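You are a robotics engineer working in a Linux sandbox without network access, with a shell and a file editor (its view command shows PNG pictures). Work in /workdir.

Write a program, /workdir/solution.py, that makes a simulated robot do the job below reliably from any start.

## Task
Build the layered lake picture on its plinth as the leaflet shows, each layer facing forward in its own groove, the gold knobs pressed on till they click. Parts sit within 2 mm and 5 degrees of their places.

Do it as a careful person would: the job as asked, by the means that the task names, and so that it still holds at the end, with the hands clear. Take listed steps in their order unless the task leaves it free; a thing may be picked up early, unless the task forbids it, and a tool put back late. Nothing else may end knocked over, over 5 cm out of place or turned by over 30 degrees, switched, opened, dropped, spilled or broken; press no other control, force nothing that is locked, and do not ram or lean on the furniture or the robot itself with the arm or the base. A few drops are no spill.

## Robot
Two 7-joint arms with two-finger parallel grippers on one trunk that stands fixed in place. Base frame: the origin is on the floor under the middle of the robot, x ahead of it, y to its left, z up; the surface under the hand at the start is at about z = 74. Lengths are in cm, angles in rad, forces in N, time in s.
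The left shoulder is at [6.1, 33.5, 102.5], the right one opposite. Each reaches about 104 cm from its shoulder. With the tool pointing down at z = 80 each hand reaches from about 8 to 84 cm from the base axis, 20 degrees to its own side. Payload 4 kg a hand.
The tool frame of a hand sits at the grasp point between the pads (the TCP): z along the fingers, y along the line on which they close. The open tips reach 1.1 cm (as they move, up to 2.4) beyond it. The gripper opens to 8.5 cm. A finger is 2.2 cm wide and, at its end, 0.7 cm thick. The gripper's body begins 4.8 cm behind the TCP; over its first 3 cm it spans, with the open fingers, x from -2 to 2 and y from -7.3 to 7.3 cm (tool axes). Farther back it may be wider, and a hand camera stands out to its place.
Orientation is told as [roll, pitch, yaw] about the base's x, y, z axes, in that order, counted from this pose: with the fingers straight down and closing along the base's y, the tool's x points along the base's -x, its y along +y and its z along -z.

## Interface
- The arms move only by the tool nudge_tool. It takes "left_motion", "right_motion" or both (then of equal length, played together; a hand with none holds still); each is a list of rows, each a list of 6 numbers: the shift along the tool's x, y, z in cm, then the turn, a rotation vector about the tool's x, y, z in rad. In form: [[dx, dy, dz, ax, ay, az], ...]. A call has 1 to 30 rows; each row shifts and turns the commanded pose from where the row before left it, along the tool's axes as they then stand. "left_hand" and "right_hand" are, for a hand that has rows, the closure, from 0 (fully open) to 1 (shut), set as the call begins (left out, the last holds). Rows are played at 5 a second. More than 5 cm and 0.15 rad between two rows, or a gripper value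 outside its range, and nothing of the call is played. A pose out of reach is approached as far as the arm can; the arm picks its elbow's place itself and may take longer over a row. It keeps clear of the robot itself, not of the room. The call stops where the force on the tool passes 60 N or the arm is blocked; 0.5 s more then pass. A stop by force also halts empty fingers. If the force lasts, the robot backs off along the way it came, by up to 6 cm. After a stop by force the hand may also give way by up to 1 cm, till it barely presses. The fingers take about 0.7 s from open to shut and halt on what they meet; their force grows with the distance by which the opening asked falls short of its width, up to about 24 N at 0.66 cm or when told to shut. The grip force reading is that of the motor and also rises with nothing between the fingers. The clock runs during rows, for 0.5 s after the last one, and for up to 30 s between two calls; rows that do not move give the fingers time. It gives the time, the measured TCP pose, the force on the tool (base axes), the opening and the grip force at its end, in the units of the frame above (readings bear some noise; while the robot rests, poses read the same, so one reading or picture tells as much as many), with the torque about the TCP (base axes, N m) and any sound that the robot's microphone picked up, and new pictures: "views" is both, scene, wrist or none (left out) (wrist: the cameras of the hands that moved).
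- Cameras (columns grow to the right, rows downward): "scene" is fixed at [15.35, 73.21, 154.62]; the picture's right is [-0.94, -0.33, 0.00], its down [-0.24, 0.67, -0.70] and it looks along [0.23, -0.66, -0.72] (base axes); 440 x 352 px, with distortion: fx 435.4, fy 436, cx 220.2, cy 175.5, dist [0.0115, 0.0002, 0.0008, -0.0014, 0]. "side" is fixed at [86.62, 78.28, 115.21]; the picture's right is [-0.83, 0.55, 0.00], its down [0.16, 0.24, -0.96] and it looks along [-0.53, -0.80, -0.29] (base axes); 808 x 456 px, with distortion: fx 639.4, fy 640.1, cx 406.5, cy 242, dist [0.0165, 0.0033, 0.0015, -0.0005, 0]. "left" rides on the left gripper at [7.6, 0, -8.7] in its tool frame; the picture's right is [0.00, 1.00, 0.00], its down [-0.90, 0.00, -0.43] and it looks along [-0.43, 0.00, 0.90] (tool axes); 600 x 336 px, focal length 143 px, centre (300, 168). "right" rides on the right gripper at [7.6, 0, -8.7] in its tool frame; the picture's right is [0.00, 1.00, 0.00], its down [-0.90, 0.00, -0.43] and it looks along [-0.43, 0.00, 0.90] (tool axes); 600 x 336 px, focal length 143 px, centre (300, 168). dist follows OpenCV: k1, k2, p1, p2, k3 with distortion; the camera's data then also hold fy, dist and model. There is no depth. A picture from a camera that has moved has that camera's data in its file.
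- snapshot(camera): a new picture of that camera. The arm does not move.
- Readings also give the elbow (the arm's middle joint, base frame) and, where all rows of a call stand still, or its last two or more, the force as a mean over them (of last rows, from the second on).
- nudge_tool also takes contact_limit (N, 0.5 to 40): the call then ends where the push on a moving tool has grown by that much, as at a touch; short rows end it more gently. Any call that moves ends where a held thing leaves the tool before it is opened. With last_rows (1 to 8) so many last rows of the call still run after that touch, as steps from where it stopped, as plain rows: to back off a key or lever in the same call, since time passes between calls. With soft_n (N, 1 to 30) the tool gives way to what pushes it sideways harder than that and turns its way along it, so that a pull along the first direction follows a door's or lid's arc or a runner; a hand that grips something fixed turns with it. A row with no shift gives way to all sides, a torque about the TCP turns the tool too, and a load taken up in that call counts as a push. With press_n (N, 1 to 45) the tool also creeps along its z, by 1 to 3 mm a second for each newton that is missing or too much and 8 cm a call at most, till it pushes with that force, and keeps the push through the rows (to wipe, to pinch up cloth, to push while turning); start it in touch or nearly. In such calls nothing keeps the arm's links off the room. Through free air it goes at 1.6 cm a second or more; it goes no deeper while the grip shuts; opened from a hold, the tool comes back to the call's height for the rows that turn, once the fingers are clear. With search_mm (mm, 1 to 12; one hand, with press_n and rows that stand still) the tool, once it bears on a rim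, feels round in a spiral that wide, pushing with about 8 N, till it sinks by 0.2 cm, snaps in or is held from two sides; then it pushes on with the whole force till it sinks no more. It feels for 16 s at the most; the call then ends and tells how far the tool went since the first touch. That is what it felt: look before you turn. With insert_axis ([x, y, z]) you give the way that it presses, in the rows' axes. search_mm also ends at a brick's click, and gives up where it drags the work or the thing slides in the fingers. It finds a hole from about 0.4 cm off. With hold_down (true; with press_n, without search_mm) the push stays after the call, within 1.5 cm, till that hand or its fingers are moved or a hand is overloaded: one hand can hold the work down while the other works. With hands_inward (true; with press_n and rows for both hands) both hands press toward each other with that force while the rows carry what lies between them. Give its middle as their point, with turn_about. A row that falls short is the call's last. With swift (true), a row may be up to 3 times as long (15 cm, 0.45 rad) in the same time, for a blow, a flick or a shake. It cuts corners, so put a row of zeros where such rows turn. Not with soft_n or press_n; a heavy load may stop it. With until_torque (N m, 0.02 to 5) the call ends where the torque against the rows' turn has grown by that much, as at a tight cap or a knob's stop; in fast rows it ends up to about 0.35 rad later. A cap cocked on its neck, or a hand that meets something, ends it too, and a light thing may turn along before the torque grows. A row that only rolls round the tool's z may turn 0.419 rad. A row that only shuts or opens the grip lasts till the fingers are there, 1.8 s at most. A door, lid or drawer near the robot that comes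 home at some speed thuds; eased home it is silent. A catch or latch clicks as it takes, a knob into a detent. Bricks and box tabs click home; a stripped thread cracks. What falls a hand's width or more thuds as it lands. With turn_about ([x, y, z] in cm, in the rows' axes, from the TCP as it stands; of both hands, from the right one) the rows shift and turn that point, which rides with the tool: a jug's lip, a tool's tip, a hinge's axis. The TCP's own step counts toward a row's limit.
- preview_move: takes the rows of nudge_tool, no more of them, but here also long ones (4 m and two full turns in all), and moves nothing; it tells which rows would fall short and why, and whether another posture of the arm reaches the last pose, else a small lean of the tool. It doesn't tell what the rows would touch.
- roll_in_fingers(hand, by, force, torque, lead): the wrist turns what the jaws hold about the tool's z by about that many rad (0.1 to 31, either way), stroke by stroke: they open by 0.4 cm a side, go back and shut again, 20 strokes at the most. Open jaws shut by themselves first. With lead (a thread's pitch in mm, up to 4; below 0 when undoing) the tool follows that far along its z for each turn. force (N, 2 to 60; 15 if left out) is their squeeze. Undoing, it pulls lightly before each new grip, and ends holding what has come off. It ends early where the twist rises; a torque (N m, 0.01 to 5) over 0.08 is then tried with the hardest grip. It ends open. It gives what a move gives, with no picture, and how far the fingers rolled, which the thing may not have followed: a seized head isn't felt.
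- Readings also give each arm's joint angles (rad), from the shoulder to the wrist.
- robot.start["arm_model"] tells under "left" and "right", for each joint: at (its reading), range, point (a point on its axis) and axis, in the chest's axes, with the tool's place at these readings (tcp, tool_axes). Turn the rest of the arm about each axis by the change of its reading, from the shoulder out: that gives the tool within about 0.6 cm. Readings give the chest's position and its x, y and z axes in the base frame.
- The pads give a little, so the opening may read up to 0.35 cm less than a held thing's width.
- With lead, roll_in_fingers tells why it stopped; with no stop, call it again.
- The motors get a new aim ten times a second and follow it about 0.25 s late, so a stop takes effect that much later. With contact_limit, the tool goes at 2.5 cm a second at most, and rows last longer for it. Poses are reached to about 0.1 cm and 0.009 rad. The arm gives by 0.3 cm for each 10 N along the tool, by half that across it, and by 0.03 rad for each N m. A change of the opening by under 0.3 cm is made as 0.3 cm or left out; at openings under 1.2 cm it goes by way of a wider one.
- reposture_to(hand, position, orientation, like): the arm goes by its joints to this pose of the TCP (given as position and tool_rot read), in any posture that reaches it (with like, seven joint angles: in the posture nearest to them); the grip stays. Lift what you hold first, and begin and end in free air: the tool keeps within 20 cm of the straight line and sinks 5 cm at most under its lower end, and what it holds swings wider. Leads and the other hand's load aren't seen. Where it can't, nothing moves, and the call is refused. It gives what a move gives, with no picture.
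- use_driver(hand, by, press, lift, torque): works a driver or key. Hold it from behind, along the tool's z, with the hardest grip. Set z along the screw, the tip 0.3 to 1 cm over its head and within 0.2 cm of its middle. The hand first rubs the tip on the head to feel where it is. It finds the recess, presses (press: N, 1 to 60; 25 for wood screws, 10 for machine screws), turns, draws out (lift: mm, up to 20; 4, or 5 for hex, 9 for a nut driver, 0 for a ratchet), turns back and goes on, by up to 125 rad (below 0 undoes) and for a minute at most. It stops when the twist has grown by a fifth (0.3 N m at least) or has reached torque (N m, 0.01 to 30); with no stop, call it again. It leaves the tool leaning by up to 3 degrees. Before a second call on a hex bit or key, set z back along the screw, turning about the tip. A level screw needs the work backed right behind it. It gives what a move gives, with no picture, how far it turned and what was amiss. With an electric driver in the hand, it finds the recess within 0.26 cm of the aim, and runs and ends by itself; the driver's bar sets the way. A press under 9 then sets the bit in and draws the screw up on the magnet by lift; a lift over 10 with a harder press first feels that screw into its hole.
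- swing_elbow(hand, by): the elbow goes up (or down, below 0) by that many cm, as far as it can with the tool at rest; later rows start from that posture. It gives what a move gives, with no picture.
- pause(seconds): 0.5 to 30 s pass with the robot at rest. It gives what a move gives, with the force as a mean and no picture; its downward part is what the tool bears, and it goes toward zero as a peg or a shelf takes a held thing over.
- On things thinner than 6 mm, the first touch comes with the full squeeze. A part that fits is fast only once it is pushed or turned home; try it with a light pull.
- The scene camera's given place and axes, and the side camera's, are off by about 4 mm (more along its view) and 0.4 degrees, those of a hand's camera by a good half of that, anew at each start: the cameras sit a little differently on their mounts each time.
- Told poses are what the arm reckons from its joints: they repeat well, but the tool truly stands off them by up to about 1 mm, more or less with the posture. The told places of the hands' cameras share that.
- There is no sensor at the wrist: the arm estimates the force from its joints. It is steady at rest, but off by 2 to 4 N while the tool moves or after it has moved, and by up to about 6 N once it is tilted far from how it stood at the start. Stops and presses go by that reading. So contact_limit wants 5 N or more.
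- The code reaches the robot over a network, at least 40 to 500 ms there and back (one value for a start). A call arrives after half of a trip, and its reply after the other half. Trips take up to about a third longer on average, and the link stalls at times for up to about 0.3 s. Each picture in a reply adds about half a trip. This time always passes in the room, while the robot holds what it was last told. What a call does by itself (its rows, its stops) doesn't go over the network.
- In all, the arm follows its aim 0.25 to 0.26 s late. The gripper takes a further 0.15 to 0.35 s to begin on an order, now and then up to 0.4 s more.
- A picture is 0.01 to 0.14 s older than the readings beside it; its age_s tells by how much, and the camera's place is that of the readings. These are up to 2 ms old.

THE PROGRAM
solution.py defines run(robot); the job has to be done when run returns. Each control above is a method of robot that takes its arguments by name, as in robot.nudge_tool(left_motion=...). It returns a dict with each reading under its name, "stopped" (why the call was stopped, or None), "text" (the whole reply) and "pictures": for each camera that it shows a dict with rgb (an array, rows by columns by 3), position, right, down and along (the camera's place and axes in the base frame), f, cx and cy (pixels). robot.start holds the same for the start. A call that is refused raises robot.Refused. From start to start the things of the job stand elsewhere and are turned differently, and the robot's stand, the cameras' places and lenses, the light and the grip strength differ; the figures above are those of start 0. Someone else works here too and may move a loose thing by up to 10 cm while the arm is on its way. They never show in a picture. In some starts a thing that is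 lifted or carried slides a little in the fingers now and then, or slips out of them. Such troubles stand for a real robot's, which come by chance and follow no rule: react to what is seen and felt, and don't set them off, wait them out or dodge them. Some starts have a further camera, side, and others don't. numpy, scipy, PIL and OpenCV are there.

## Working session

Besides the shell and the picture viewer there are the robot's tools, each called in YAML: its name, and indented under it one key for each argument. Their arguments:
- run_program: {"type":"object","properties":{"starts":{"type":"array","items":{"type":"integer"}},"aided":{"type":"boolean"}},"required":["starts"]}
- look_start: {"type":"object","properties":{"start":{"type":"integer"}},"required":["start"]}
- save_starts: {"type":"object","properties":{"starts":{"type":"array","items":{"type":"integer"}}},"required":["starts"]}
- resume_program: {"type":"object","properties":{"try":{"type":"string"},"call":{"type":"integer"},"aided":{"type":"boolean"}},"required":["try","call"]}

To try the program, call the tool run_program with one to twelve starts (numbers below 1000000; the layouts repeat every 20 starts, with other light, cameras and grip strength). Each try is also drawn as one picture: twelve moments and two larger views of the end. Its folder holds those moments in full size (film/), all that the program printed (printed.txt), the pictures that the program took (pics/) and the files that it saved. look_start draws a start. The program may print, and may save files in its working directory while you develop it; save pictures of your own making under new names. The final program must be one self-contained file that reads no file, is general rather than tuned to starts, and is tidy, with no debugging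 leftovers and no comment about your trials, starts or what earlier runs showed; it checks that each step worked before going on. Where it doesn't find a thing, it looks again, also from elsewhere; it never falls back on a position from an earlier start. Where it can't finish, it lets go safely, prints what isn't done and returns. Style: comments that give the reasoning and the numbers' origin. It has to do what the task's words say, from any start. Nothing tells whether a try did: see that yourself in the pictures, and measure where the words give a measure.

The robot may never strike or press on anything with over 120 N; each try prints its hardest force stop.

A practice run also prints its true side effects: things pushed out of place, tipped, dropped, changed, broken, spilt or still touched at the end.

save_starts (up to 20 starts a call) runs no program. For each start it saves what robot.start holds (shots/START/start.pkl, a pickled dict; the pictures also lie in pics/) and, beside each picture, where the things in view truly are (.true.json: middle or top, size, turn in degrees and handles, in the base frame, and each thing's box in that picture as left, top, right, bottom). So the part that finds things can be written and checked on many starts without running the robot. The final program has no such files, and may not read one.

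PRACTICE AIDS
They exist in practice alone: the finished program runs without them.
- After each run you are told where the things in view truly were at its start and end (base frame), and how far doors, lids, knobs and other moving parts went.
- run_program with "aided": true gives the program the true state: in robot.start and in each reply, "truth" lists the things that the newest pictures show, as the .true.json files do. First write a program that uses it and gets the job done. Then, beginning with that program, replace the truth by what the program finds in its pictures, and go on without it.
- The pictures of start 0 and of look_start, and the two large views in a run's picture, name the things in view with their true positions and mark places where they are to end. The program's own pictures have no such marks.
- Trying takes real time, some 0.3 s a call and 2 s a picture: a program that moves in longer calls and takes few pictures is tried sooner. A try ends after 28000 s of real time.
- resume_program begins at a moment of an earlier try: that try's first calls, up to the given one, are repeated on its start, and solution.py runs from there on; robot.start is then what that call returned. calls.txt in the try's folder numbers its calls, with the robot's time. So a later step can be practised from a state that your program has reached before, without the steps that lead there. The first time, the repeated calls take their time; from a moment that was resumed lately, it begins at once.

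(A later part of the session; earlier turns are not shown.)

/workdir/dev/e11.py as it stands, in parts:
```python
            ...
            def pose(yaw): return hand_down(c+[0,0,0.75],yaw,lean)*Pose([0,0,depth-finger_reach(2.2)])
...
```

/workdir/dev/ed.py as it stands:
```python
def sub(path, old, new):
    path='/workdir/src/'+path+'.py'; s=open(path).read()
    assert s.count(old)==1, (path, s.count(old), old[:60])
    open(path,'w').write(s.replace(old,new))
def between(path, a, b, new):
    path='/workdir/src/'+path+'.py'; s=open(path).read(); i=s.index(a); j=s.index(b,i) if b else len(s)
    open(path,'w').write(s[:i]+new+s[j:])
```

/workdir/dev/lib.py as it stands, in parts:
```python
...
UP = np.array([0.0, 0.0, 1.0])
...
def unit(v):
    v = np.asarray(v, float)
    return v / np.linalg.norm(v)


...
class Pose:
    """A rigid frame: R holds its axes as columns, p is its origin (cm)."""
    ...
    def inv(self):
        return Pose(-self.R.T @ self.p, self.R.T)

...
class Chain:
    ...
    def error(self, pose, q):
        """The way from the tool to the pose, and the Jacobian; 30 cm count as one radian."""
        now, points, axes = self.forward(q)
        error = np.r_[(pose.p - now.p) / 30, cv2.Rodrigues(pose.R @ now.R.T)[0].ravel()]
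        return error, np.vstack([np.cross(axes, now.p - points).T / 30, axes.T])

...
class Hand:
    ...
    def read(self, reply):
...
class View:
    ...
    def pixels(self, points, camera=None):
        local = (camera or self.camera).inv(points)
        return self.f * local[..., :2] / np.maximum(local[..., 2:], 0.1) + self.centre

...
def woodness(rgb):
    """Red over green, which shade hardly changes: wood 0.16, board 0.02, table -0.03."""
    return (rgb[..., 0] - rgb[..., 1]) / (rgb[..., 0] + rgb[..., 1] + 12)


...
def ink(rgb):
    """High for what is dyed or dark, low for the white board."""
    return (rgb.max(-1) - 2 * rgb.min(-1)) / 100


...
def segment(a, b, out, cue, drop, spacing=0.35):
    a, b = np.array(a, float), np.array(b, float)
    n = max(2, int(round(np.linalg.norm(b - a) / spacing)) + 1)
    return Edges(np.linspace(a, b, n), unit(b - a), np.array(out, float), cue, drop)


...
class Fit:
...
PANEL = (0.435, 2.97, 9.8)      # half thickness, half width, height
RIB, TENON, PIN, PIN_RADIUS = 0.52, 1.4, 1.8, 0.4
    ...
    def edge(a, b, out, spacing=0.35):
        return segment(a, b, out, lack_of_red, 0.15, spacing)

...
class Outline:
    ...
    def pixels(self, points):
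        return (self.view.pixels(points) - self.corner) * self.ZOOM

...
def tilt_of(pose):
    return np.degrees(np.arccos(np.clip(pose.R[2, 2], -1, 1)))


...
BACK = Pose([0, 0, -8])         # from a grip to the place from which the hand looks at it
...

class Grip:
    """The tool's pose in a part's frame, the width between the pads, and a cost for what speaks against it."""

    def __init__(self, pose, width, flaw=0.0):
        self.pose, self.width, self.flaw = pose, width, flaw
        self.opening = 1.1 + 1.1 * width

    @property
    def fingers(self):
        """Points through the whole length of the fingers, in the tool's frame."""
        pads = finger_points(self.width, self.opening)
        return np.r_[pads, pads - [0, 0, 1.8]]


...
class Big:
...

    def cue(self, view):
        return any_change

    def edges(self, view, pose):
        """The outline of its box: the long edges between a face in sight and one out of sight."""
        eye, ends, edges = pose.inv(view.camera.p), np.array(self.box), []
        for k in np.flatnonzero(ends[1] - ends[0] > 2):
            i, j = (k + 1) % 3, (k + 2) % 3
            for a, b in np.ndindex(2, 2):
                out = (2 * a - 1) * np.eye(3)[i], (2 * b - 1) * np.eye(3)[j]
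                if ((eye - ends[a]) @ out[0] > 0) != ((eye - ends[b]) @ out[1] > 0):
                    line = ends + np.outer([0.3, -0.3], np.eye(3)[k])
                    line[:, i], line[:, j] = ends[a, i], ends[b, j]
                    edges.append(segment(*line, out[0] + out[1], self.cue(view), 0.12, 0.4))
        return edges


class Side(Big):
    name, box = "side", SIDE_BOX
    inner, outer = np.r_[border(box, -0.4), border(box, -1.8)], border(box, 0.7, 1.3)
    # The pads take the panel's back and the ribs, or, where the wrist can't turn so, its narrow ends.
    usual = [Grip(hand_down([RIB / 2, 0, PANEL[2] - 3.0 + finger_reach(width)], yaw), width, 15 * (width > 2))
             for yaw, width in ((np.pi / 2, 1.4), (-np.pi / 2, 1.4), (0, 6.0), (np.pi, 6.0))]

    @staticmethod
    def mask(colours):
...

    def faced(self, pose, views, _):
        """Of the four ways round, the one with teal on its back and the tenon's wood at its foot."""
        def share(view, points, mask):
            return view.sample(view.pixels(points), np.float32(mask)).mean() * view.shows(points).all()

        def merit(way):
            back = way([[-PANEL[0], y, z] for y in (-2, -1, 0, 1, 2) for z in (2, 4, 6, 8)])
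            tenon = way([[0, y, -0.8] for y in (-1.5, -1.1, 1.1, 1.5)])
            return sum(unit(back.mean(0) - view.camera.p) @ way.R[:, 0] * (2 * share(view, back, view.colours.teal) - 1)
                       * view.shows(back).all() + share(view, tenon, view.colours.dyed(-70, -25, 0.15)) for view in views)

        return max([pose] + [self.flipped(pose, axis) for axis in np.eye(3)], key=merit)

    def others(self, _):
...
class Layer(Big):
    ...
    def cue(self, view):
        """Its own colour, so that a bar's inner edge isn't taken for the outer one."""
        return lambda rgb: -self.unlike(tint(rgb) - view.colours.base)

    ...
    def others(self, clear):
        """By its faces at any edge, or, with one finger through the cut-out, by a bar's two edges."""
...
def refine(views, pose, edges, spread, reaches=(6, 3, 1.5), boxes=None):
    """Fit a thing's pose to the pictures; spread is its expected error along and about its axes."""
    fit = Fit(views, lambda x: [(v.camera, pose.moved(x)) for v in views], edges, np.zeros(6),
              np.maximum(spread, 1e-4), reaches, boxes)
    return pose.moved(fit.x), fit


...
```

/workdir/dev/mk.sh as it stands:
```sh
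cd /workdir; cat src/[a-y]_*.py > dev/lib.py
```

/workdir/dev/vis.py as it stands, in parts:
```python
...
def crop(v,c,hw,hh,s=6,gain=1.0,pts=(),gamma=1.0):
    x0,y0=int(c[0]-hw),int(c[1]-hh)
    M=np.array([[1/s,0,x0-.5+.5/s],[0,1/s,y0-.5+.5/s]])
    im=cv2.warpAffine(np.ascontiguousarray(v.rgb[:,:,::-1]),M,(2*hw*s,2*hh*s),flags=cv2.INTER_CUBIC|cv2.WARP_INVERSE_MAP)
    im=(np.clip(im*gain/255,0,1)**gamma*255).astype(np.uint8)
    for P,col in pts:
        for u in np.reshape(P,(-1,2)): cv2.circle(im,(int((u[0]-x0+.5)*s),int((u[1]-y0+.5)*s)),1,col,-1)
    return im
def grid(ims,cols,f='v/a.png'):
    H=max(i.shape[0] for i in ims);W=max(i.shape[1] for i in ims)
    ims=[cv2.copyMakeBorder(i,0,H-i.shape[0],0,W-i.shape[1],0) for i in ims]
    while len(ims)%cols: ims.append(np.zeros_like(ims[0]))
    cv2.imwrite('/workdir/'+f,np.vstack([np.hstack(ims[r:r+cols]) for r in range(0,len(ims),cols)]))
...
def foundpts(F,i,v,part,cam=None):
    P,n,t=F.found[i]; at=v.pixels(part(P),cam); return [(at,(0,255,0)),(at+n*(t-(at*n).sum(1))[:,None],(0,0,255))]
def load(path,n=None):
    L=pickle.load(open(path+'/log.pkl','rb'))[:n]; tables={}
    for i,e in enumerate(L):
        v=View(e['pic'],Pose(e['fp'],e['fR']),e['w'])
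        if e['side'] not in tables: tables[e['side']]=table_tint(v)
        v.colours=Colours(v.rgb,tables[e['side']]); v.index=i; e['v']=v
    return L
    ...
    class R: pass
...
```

View /workdir/v/a.png

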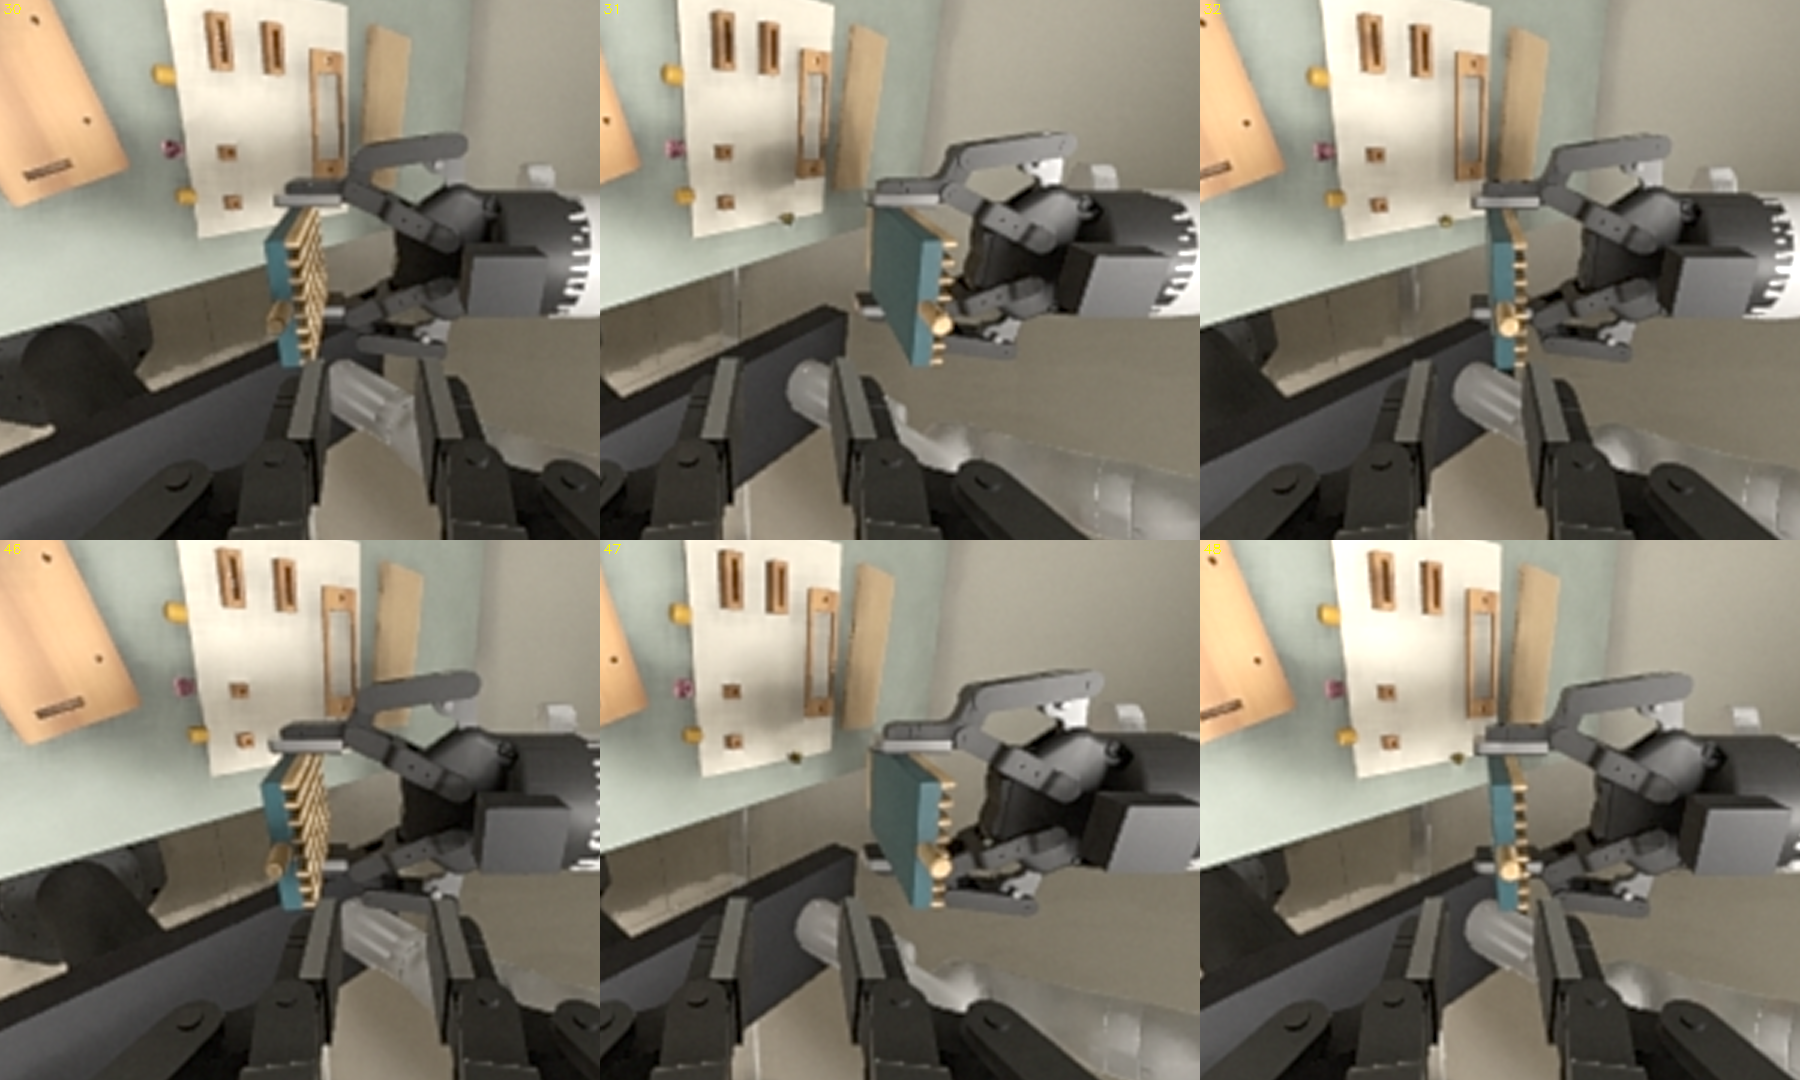

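```bash
cd /workdir; cat > /tmp/e.py <<'E'
exec(open('/workdir/dev/ed.py').read())
between('g_fallen','    def cue(self, view):\n        return any_change','class Side(Big):','''    def edges(self, view, pose):
        return box_edges(pose.inv(view.camera.p), self.box, self.cue(view))


''')
sub('g_fallen','class Grip:','''def box_edges(eye, box, cue, shown=lambda face: True):
    """The outline of those faces of a box that are in sight and shown: their long edges with any other face."""
    ends, edges = np.array(box), []
    for k in np.flatnonzero(ends[1] - ends[0] > 2):
        i, j = (k + 1) % 3, (k + 2) % 3
        for a, b in np.ndindex(2, 2):
            faces = (2 * a - 1) * np.eye(3)[i], (2 * b - 1) * np.eye(3)[j]
            seen = [(eye - ends[end]) @ face > 0 and shown(face) for end, face in zip((a, b), faces)]
            if seen[0] != seen[1]:
                line = ends + np.outer([0.3, -0.3], np.eye(3)[k])
                line[:, i], line[:, j] = ends[a, i], ends[b, j]
                edges.append(segment(*line, faces[int(seen[0])], cue, 0.12, 0.4))
    return edges


class Grip:''')
sub('g_fallen','''    def faced(self, pose, views, _):
        """Of the four''','''    def edges(self, view, pose):
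        """The outline of the teal faces, those that are seen squarely enough; over the ribs, theirs too."""
        eye = pose.inv(view.camera.p)
        teal = box_edges(eye, (self.box[0], PANEL), lambda rgb: -3 * woodness(rgb),
                         lambda face: face[0] < 1 and unit(eye - self.middle - face * PANEL / [1, 1, 2]) @ face > 0.25)
        ribs = box_edges(eye, self.box, any_change) if unit(eye - self.middle)[0] > 0.5 else []
        return teal + [edge for edge in ribs if edge.points[:, 0].min() > PANEL[0]]

    def faced(self, pose, views, _):
        """Of the four''')
E
python3 /tmp/e.py; sh dev/mk.sh; cat > dev/t88.py <<'E'
exec(open('/workdir/dev/vis.py').read())
L=load('runs/031_start306',78); kind=Side(); ims=[]
G={29:Pose([1.53,0,1.5]),45:Pose([1.53,0,3.5])}
for k0 in (29,45):
    views=[L[k]['v'] for k in range(k0+1,k0+4)]
    part=views[-1].tool*BACK.inv*kind.usual[1].pose.inv
    t=min([u for u in L[k0+3]['truth'] if 'side' in u['name']],key=lambda u:np.linalg.norm(np.array(u['centre'])-[46,0,108]))
    for reaches,rot in (((8,4,2,1.5),.04),((12,8,4,2,1.5),.08)):
        p,fit=refine(views,part,kind.edges,[.3]*3+[rot]*3,reaches)
        print(k0,fit.x[:3],np.degrees(fit.x[3:]),fit.count,fit.sought,fit.error[:3],p([.26,0,5.1])-t['centre'],'tilt %.0f'%tilt_of(p),t['tilt'])
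    for i,v in enumerate(views): ims.append(crop(v,v.pixels(p(kind.middle)),70,60,4,1.3,foundpts(fit,i,v,p),0.8))
grid(ims,3)
E
python3 dev/t88.py
```

```text
29 [ 0.54 -0.04 -0.73] [-1.06  5.12  2.03] 50 81 [0.23 0.3  0.05] [ 0.08  0.2  -0.36] tilt 40 44
29 [ 0.55  0.48 -0.71] [-0.59  4.96  2.28] 80 128 [0.14 0.15 0.05] [ 0.57  0.22 -0.35] tilt 40 44
45 [ 0.71 -0.1  -0.35] [-1.86  1.23  3.2 ] 84 130 [0.04 0.09 0.04] [ 0.15 -0.13 -0.04] tilt 44 43
45 [ 0.12 -0.01 -0.36] [-0.92  4.75  3.42] 52 82 [0.27 0.3  0.05] [ 0.17  0.04 -0.26] tilt 40 43
```

View /workdir/v/a.png

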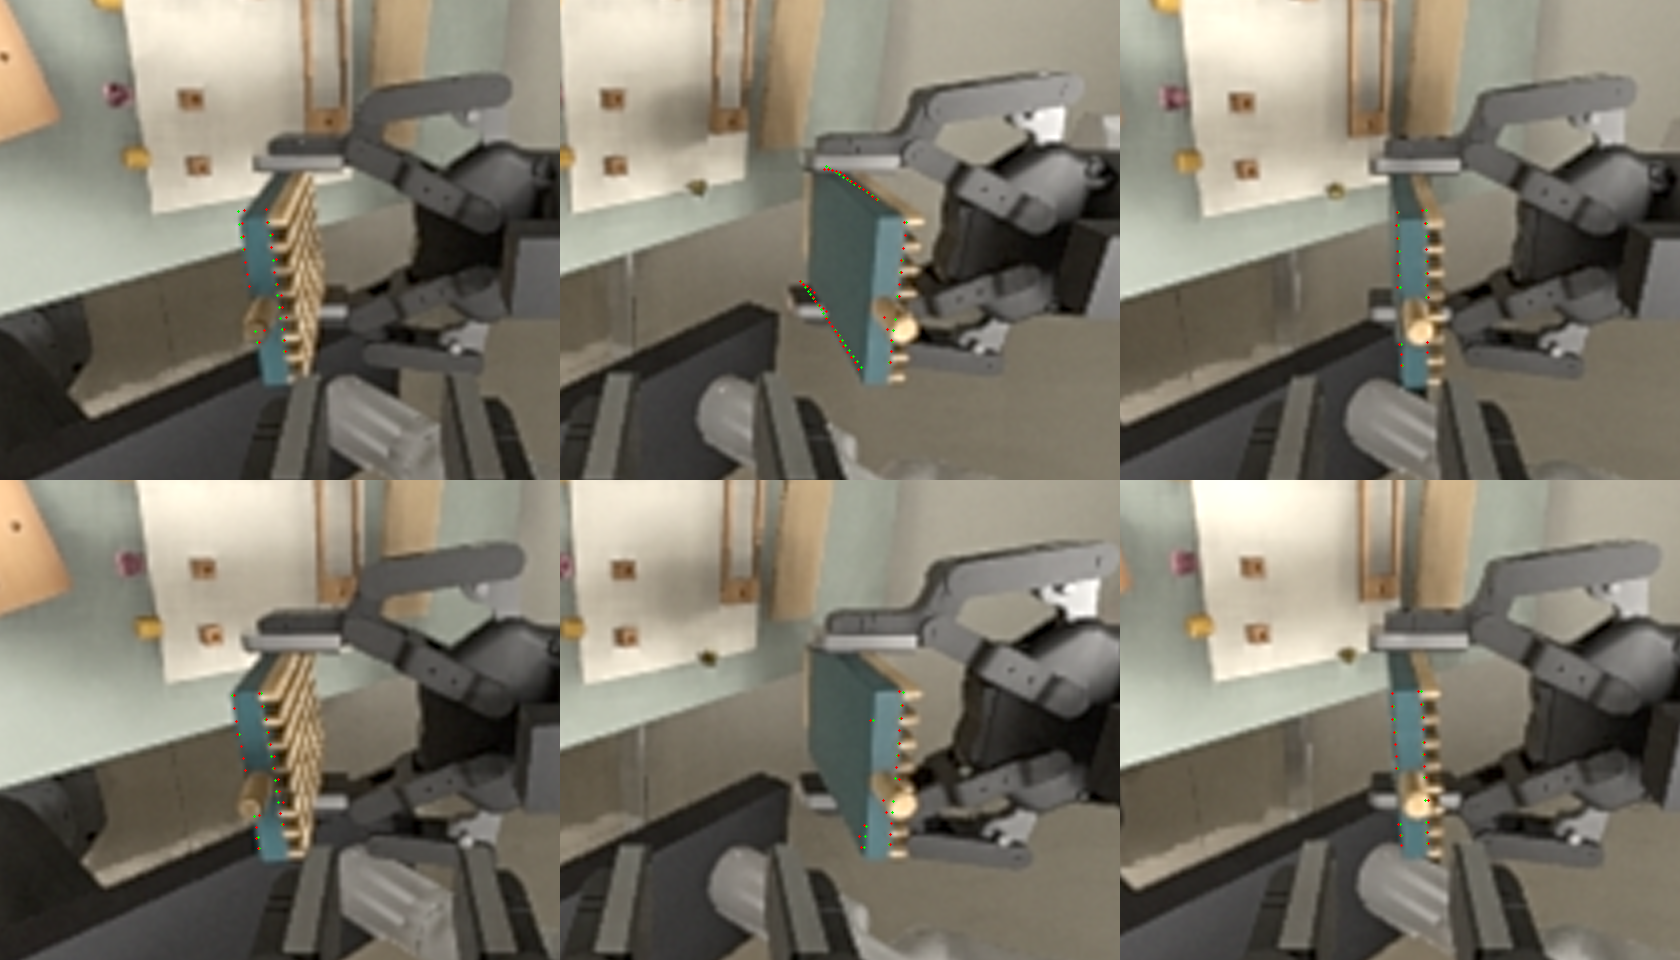

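```bash
cd /workdir; cat > /tmp/e.py <<'E'
exec(open('/workdir/dev/ed.py').read())
between('g_fallen','''    def edges(self, view, pose):
        """The outline of the teal''','    def faced(self, pose, views, _):\n        """Of the four','''    def edges(self, view, pose):
        """The outline of the teal faces; from over the ribs, their long outer edges too."""
        eye = pose.inv(view.camera.p)
        teal = box_edges(eye, (self.box[0], PANEL), lambda rgb: -3 * woodness(rgb), lambda face: face[0] < 1)
        ribs = box_edges(eye, self.box, any_change) if unit(eye - self.middle)[0] > 0.5 else []
        return teal + [edge for edge in ribs if edge.points[:, 0].min() > PANEL[0]]

''')
E
python3 /tmp/e.py; sh dev/mk.sh; cat > dev/t88.py <<'E'
exec(open('/workdir/dev/vis.py').read())
L=load('runs/031_start306',78); kind=Side(); ims=[]
for k1,g in ((32,None),(48,None),(28,Pose([1.53,0,1.5])),(44,Pose([1.53,0,3.5]))):
    views=[L[k]['v'] for k in range(k1-2,k1+1)]
    if g is None: part=views[-1].tool*BACK.inv*kind.usual[1].pose.inv
    else:
        gs=[u.pose for u in kind.others(None) if np.allclose(u.pose.p,g.p,atol=.02) and u.pose.R[0,2]<-.99]
        part=min((views[-1].tool*BACK.inv*u.inv for u in gs),key=lambda p:np.linalg.norm(p(kind.middle)-[52.5,-21.6,75.8]))
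    t=min([u for u in L[k1]['truth'] if 'side' in u['name']],key=lambda u:np.linalg.norm(np.array(u['centre'])-part.p))
    print('first',part.inv(t['centre']),'tilt %.0f'%tilt_of(part),t['tilt'])
    for reaches,rot in (((8,4,2,1.5),.04),((12,8,4,2,1.5),.08)):
        p,fit=refine(views,part,kind.edges,[.3]*3+[rot]*3,reaches)
        print(k1,fit.x[:3],np.degrees(fit.x[3:]),fit.count,fit.sought,fit.error[:3],p.inv(t['centre']),'tilt %.0f'%tilt_of(p),t['tilt'])
    if k1!=48:
      for i,v in enumerate(views): ims.append(crop(v,v.pixels(p(kind.middle)),70,60,4,1.3,foundpts(fit,i,v,p),0.8))
grid(ims,3)
E
python3 dev/t88.py
```

```text
first [ 1.65 -0.01  4.44] tilt 45 44
32 [ 1.26 -0.23 -0.69] [-1.06  1.25  4.41] 153 219 [0.02 0.04 0.06] [0.29 0.09 5.14] tilt 44 44
32 [ 1.25 -0.23 -0.7 ] [-1.11  1.31  4.52] 149 219 [0.02 0.04 0.06] [0.29 0.1  5.15] tilt 44 44
first [ 1.01 -0.07  4.86] tilt 45 43
48 [ 0.69 -0.2  -0.35] [-0.47  1.49  5.06] 154 224 [0.02 0.06 0.05] [0.2  0.07 5.21] tilt 44 43
48 [ 0.68 -0.23 -0.35] [-0.65  1.5   5.21] 153 224 [0.02 0.06 0.06] [0.2  0.07 5.22] tilt 44 43
first [0.8  0.23 5.12] tilt 98 98
28 [-0.49  0.15 -0.01] [1.37 3.04 0.32] 101 286 [0.05 0.02 0.04] [1.01 0.19 5.18] tilt 95 98
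28 [-0.8   0.05 -1.18] [ 3.76 16.14  6.7 ] 109 263 [0.08 0.02 0.03] [-0.17  0.51  6.47] tilt 82 98
first [0.87 0.21 5.11] tilt 97 98
44 [-0.35  0.11  0.11] [ 0.81  1.18 -0.48] 105 294 [0.05 0.02 0.06] [1.12 0.19 5.03] tilt 96 98
44 [-0.74 -0.02  0.18] [0.99 2.82 7.53] 122 271 [0.05 0.02 0.04] [1.39 0.12 5.  ] tilt 94 98
```

View /workdir/v/a.png

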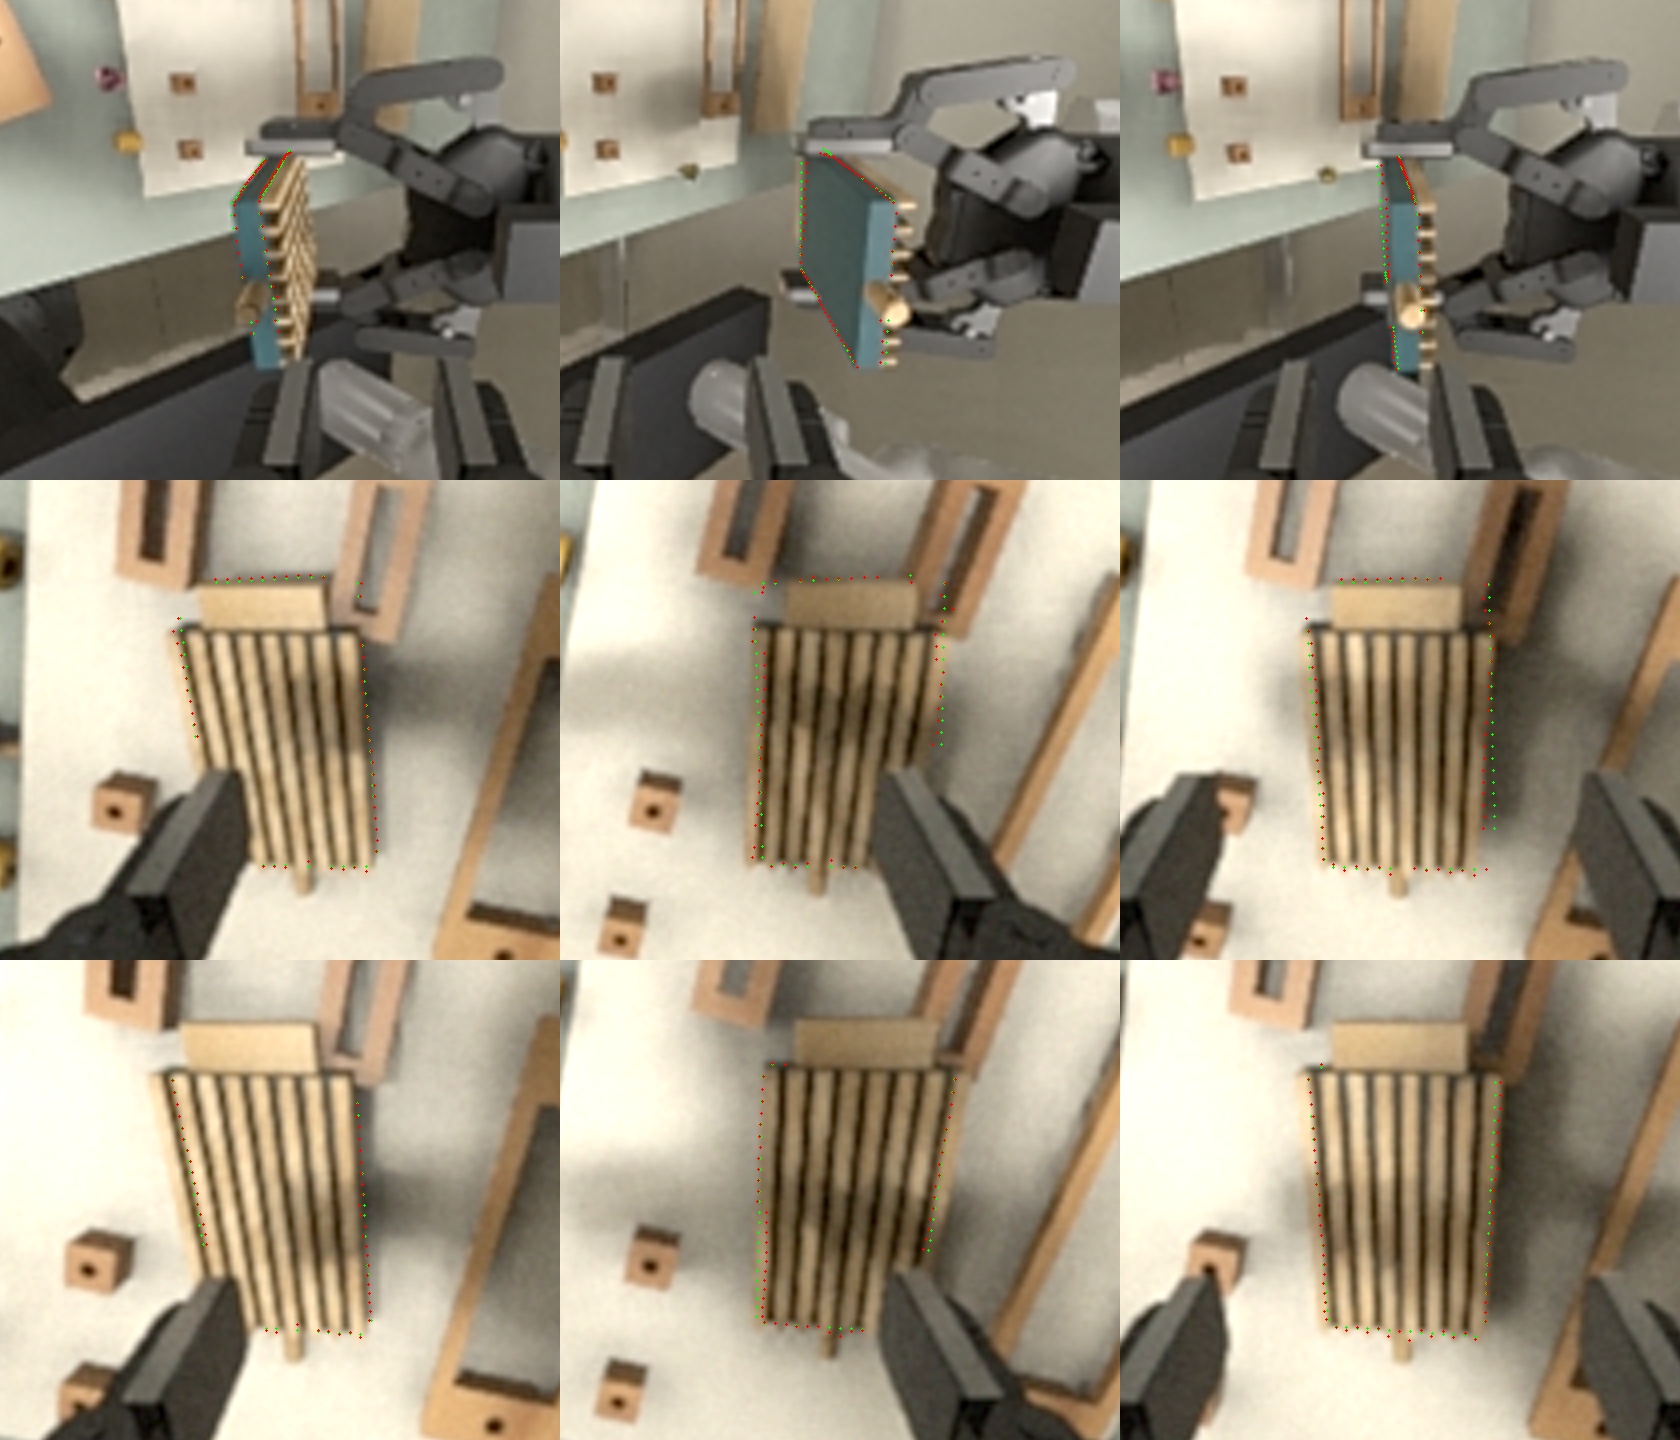

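```bash
cd /workdir; cat > /tmp/e.py <<'E'
exec(open('/workdir/dev/ed.py').read())
between('g_fallen','''    def edges(self, view, pose):
        """The outline of the teal''','    def faced(self, pose, views, _):\n        """Of the four','''    def edges(self, view, pose):
        """The outline of the teal faces; from over the ribs, that of the whole side against the pale ground."""
        eye = pose.inv(view.camera.p)
        if unit(eye - self.middle)[0] < 0.6:
            return box_edges(eye, (self.box[0], PANEL), lambda rgb: -3 * woodness(rgb), lambda face: face[0] < 1)
        edges = [edge for edge in box_edges(eye, self.box, lambda rgb: ink(rgb) / 2) if edge.points[:, 2].max() > 0]
        return edges + [segment([0.3, -1.5, -TENON], [0.3, 1.5, -TENON], -UP, ink, 0.24)]

''')
E
python3 /tmp/e.py; sh dev/mk.sh; python3 dev/t88.py
```

```text
first [ 1.65 -0.01  4.44] tilt 45 44
32 [ 1.26 -0.23 -0.69] [-1.06  1.25  4.41] 153 219 [0.02 0.04 0.06] [0.29 0.09 5.14] tilt 44 44
32 [ 1.25 -0.23 -0.7 ] [-1.11  1.31  4.52] 149 219 [0.02 0.04 0.06] [0.29 0.1  5.15] tilt 44 44
first [ 1.01 -0.07  4.86] tilt 45 43
48 [ 0.69 -0.2  -0.35] [-0.47  1.49  5.06] 154 224 [0.02 0.06 0.05] [0.2  0.07 5.21] tilt 44 43
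48 [ 0.68 -0.23 -0.35] [-0.65  1.5   5.21] 153 224 [0.02 0.06 0.06] [0.2  0.07 5.22] tilt 44 43
first [0.8  0.23 5.12] tilt 98 98
28 [-0.39  0.17  0.02] [0.16 2.53 4.25] 122 183 [0.06 0.03 0.02] [ 0.96 -0.    5.14] tilt 95 98
28 [-0.36  0.2   0.01] [0.38 2.44 5.57] 124 183 [0.07 0.03 0.03] [ 0.94 -0.04  5.15] tilt 95 98
first [0.87 0.21 5.11] tilt 97 98
44 [-0.14  0.05 -0.03] [-0.44  1.03  4.08] 110 190 [0.08 0.03 0.02] [0.93 0.05 5.16] tilt 96 98
44 [ 0.73  0.11 -0.2 ] [-0.22 -3.06  3.69] 141 190 [0.04 0.02 0.01] [0.43 0.06 5.3 ] tilt 100 98
```

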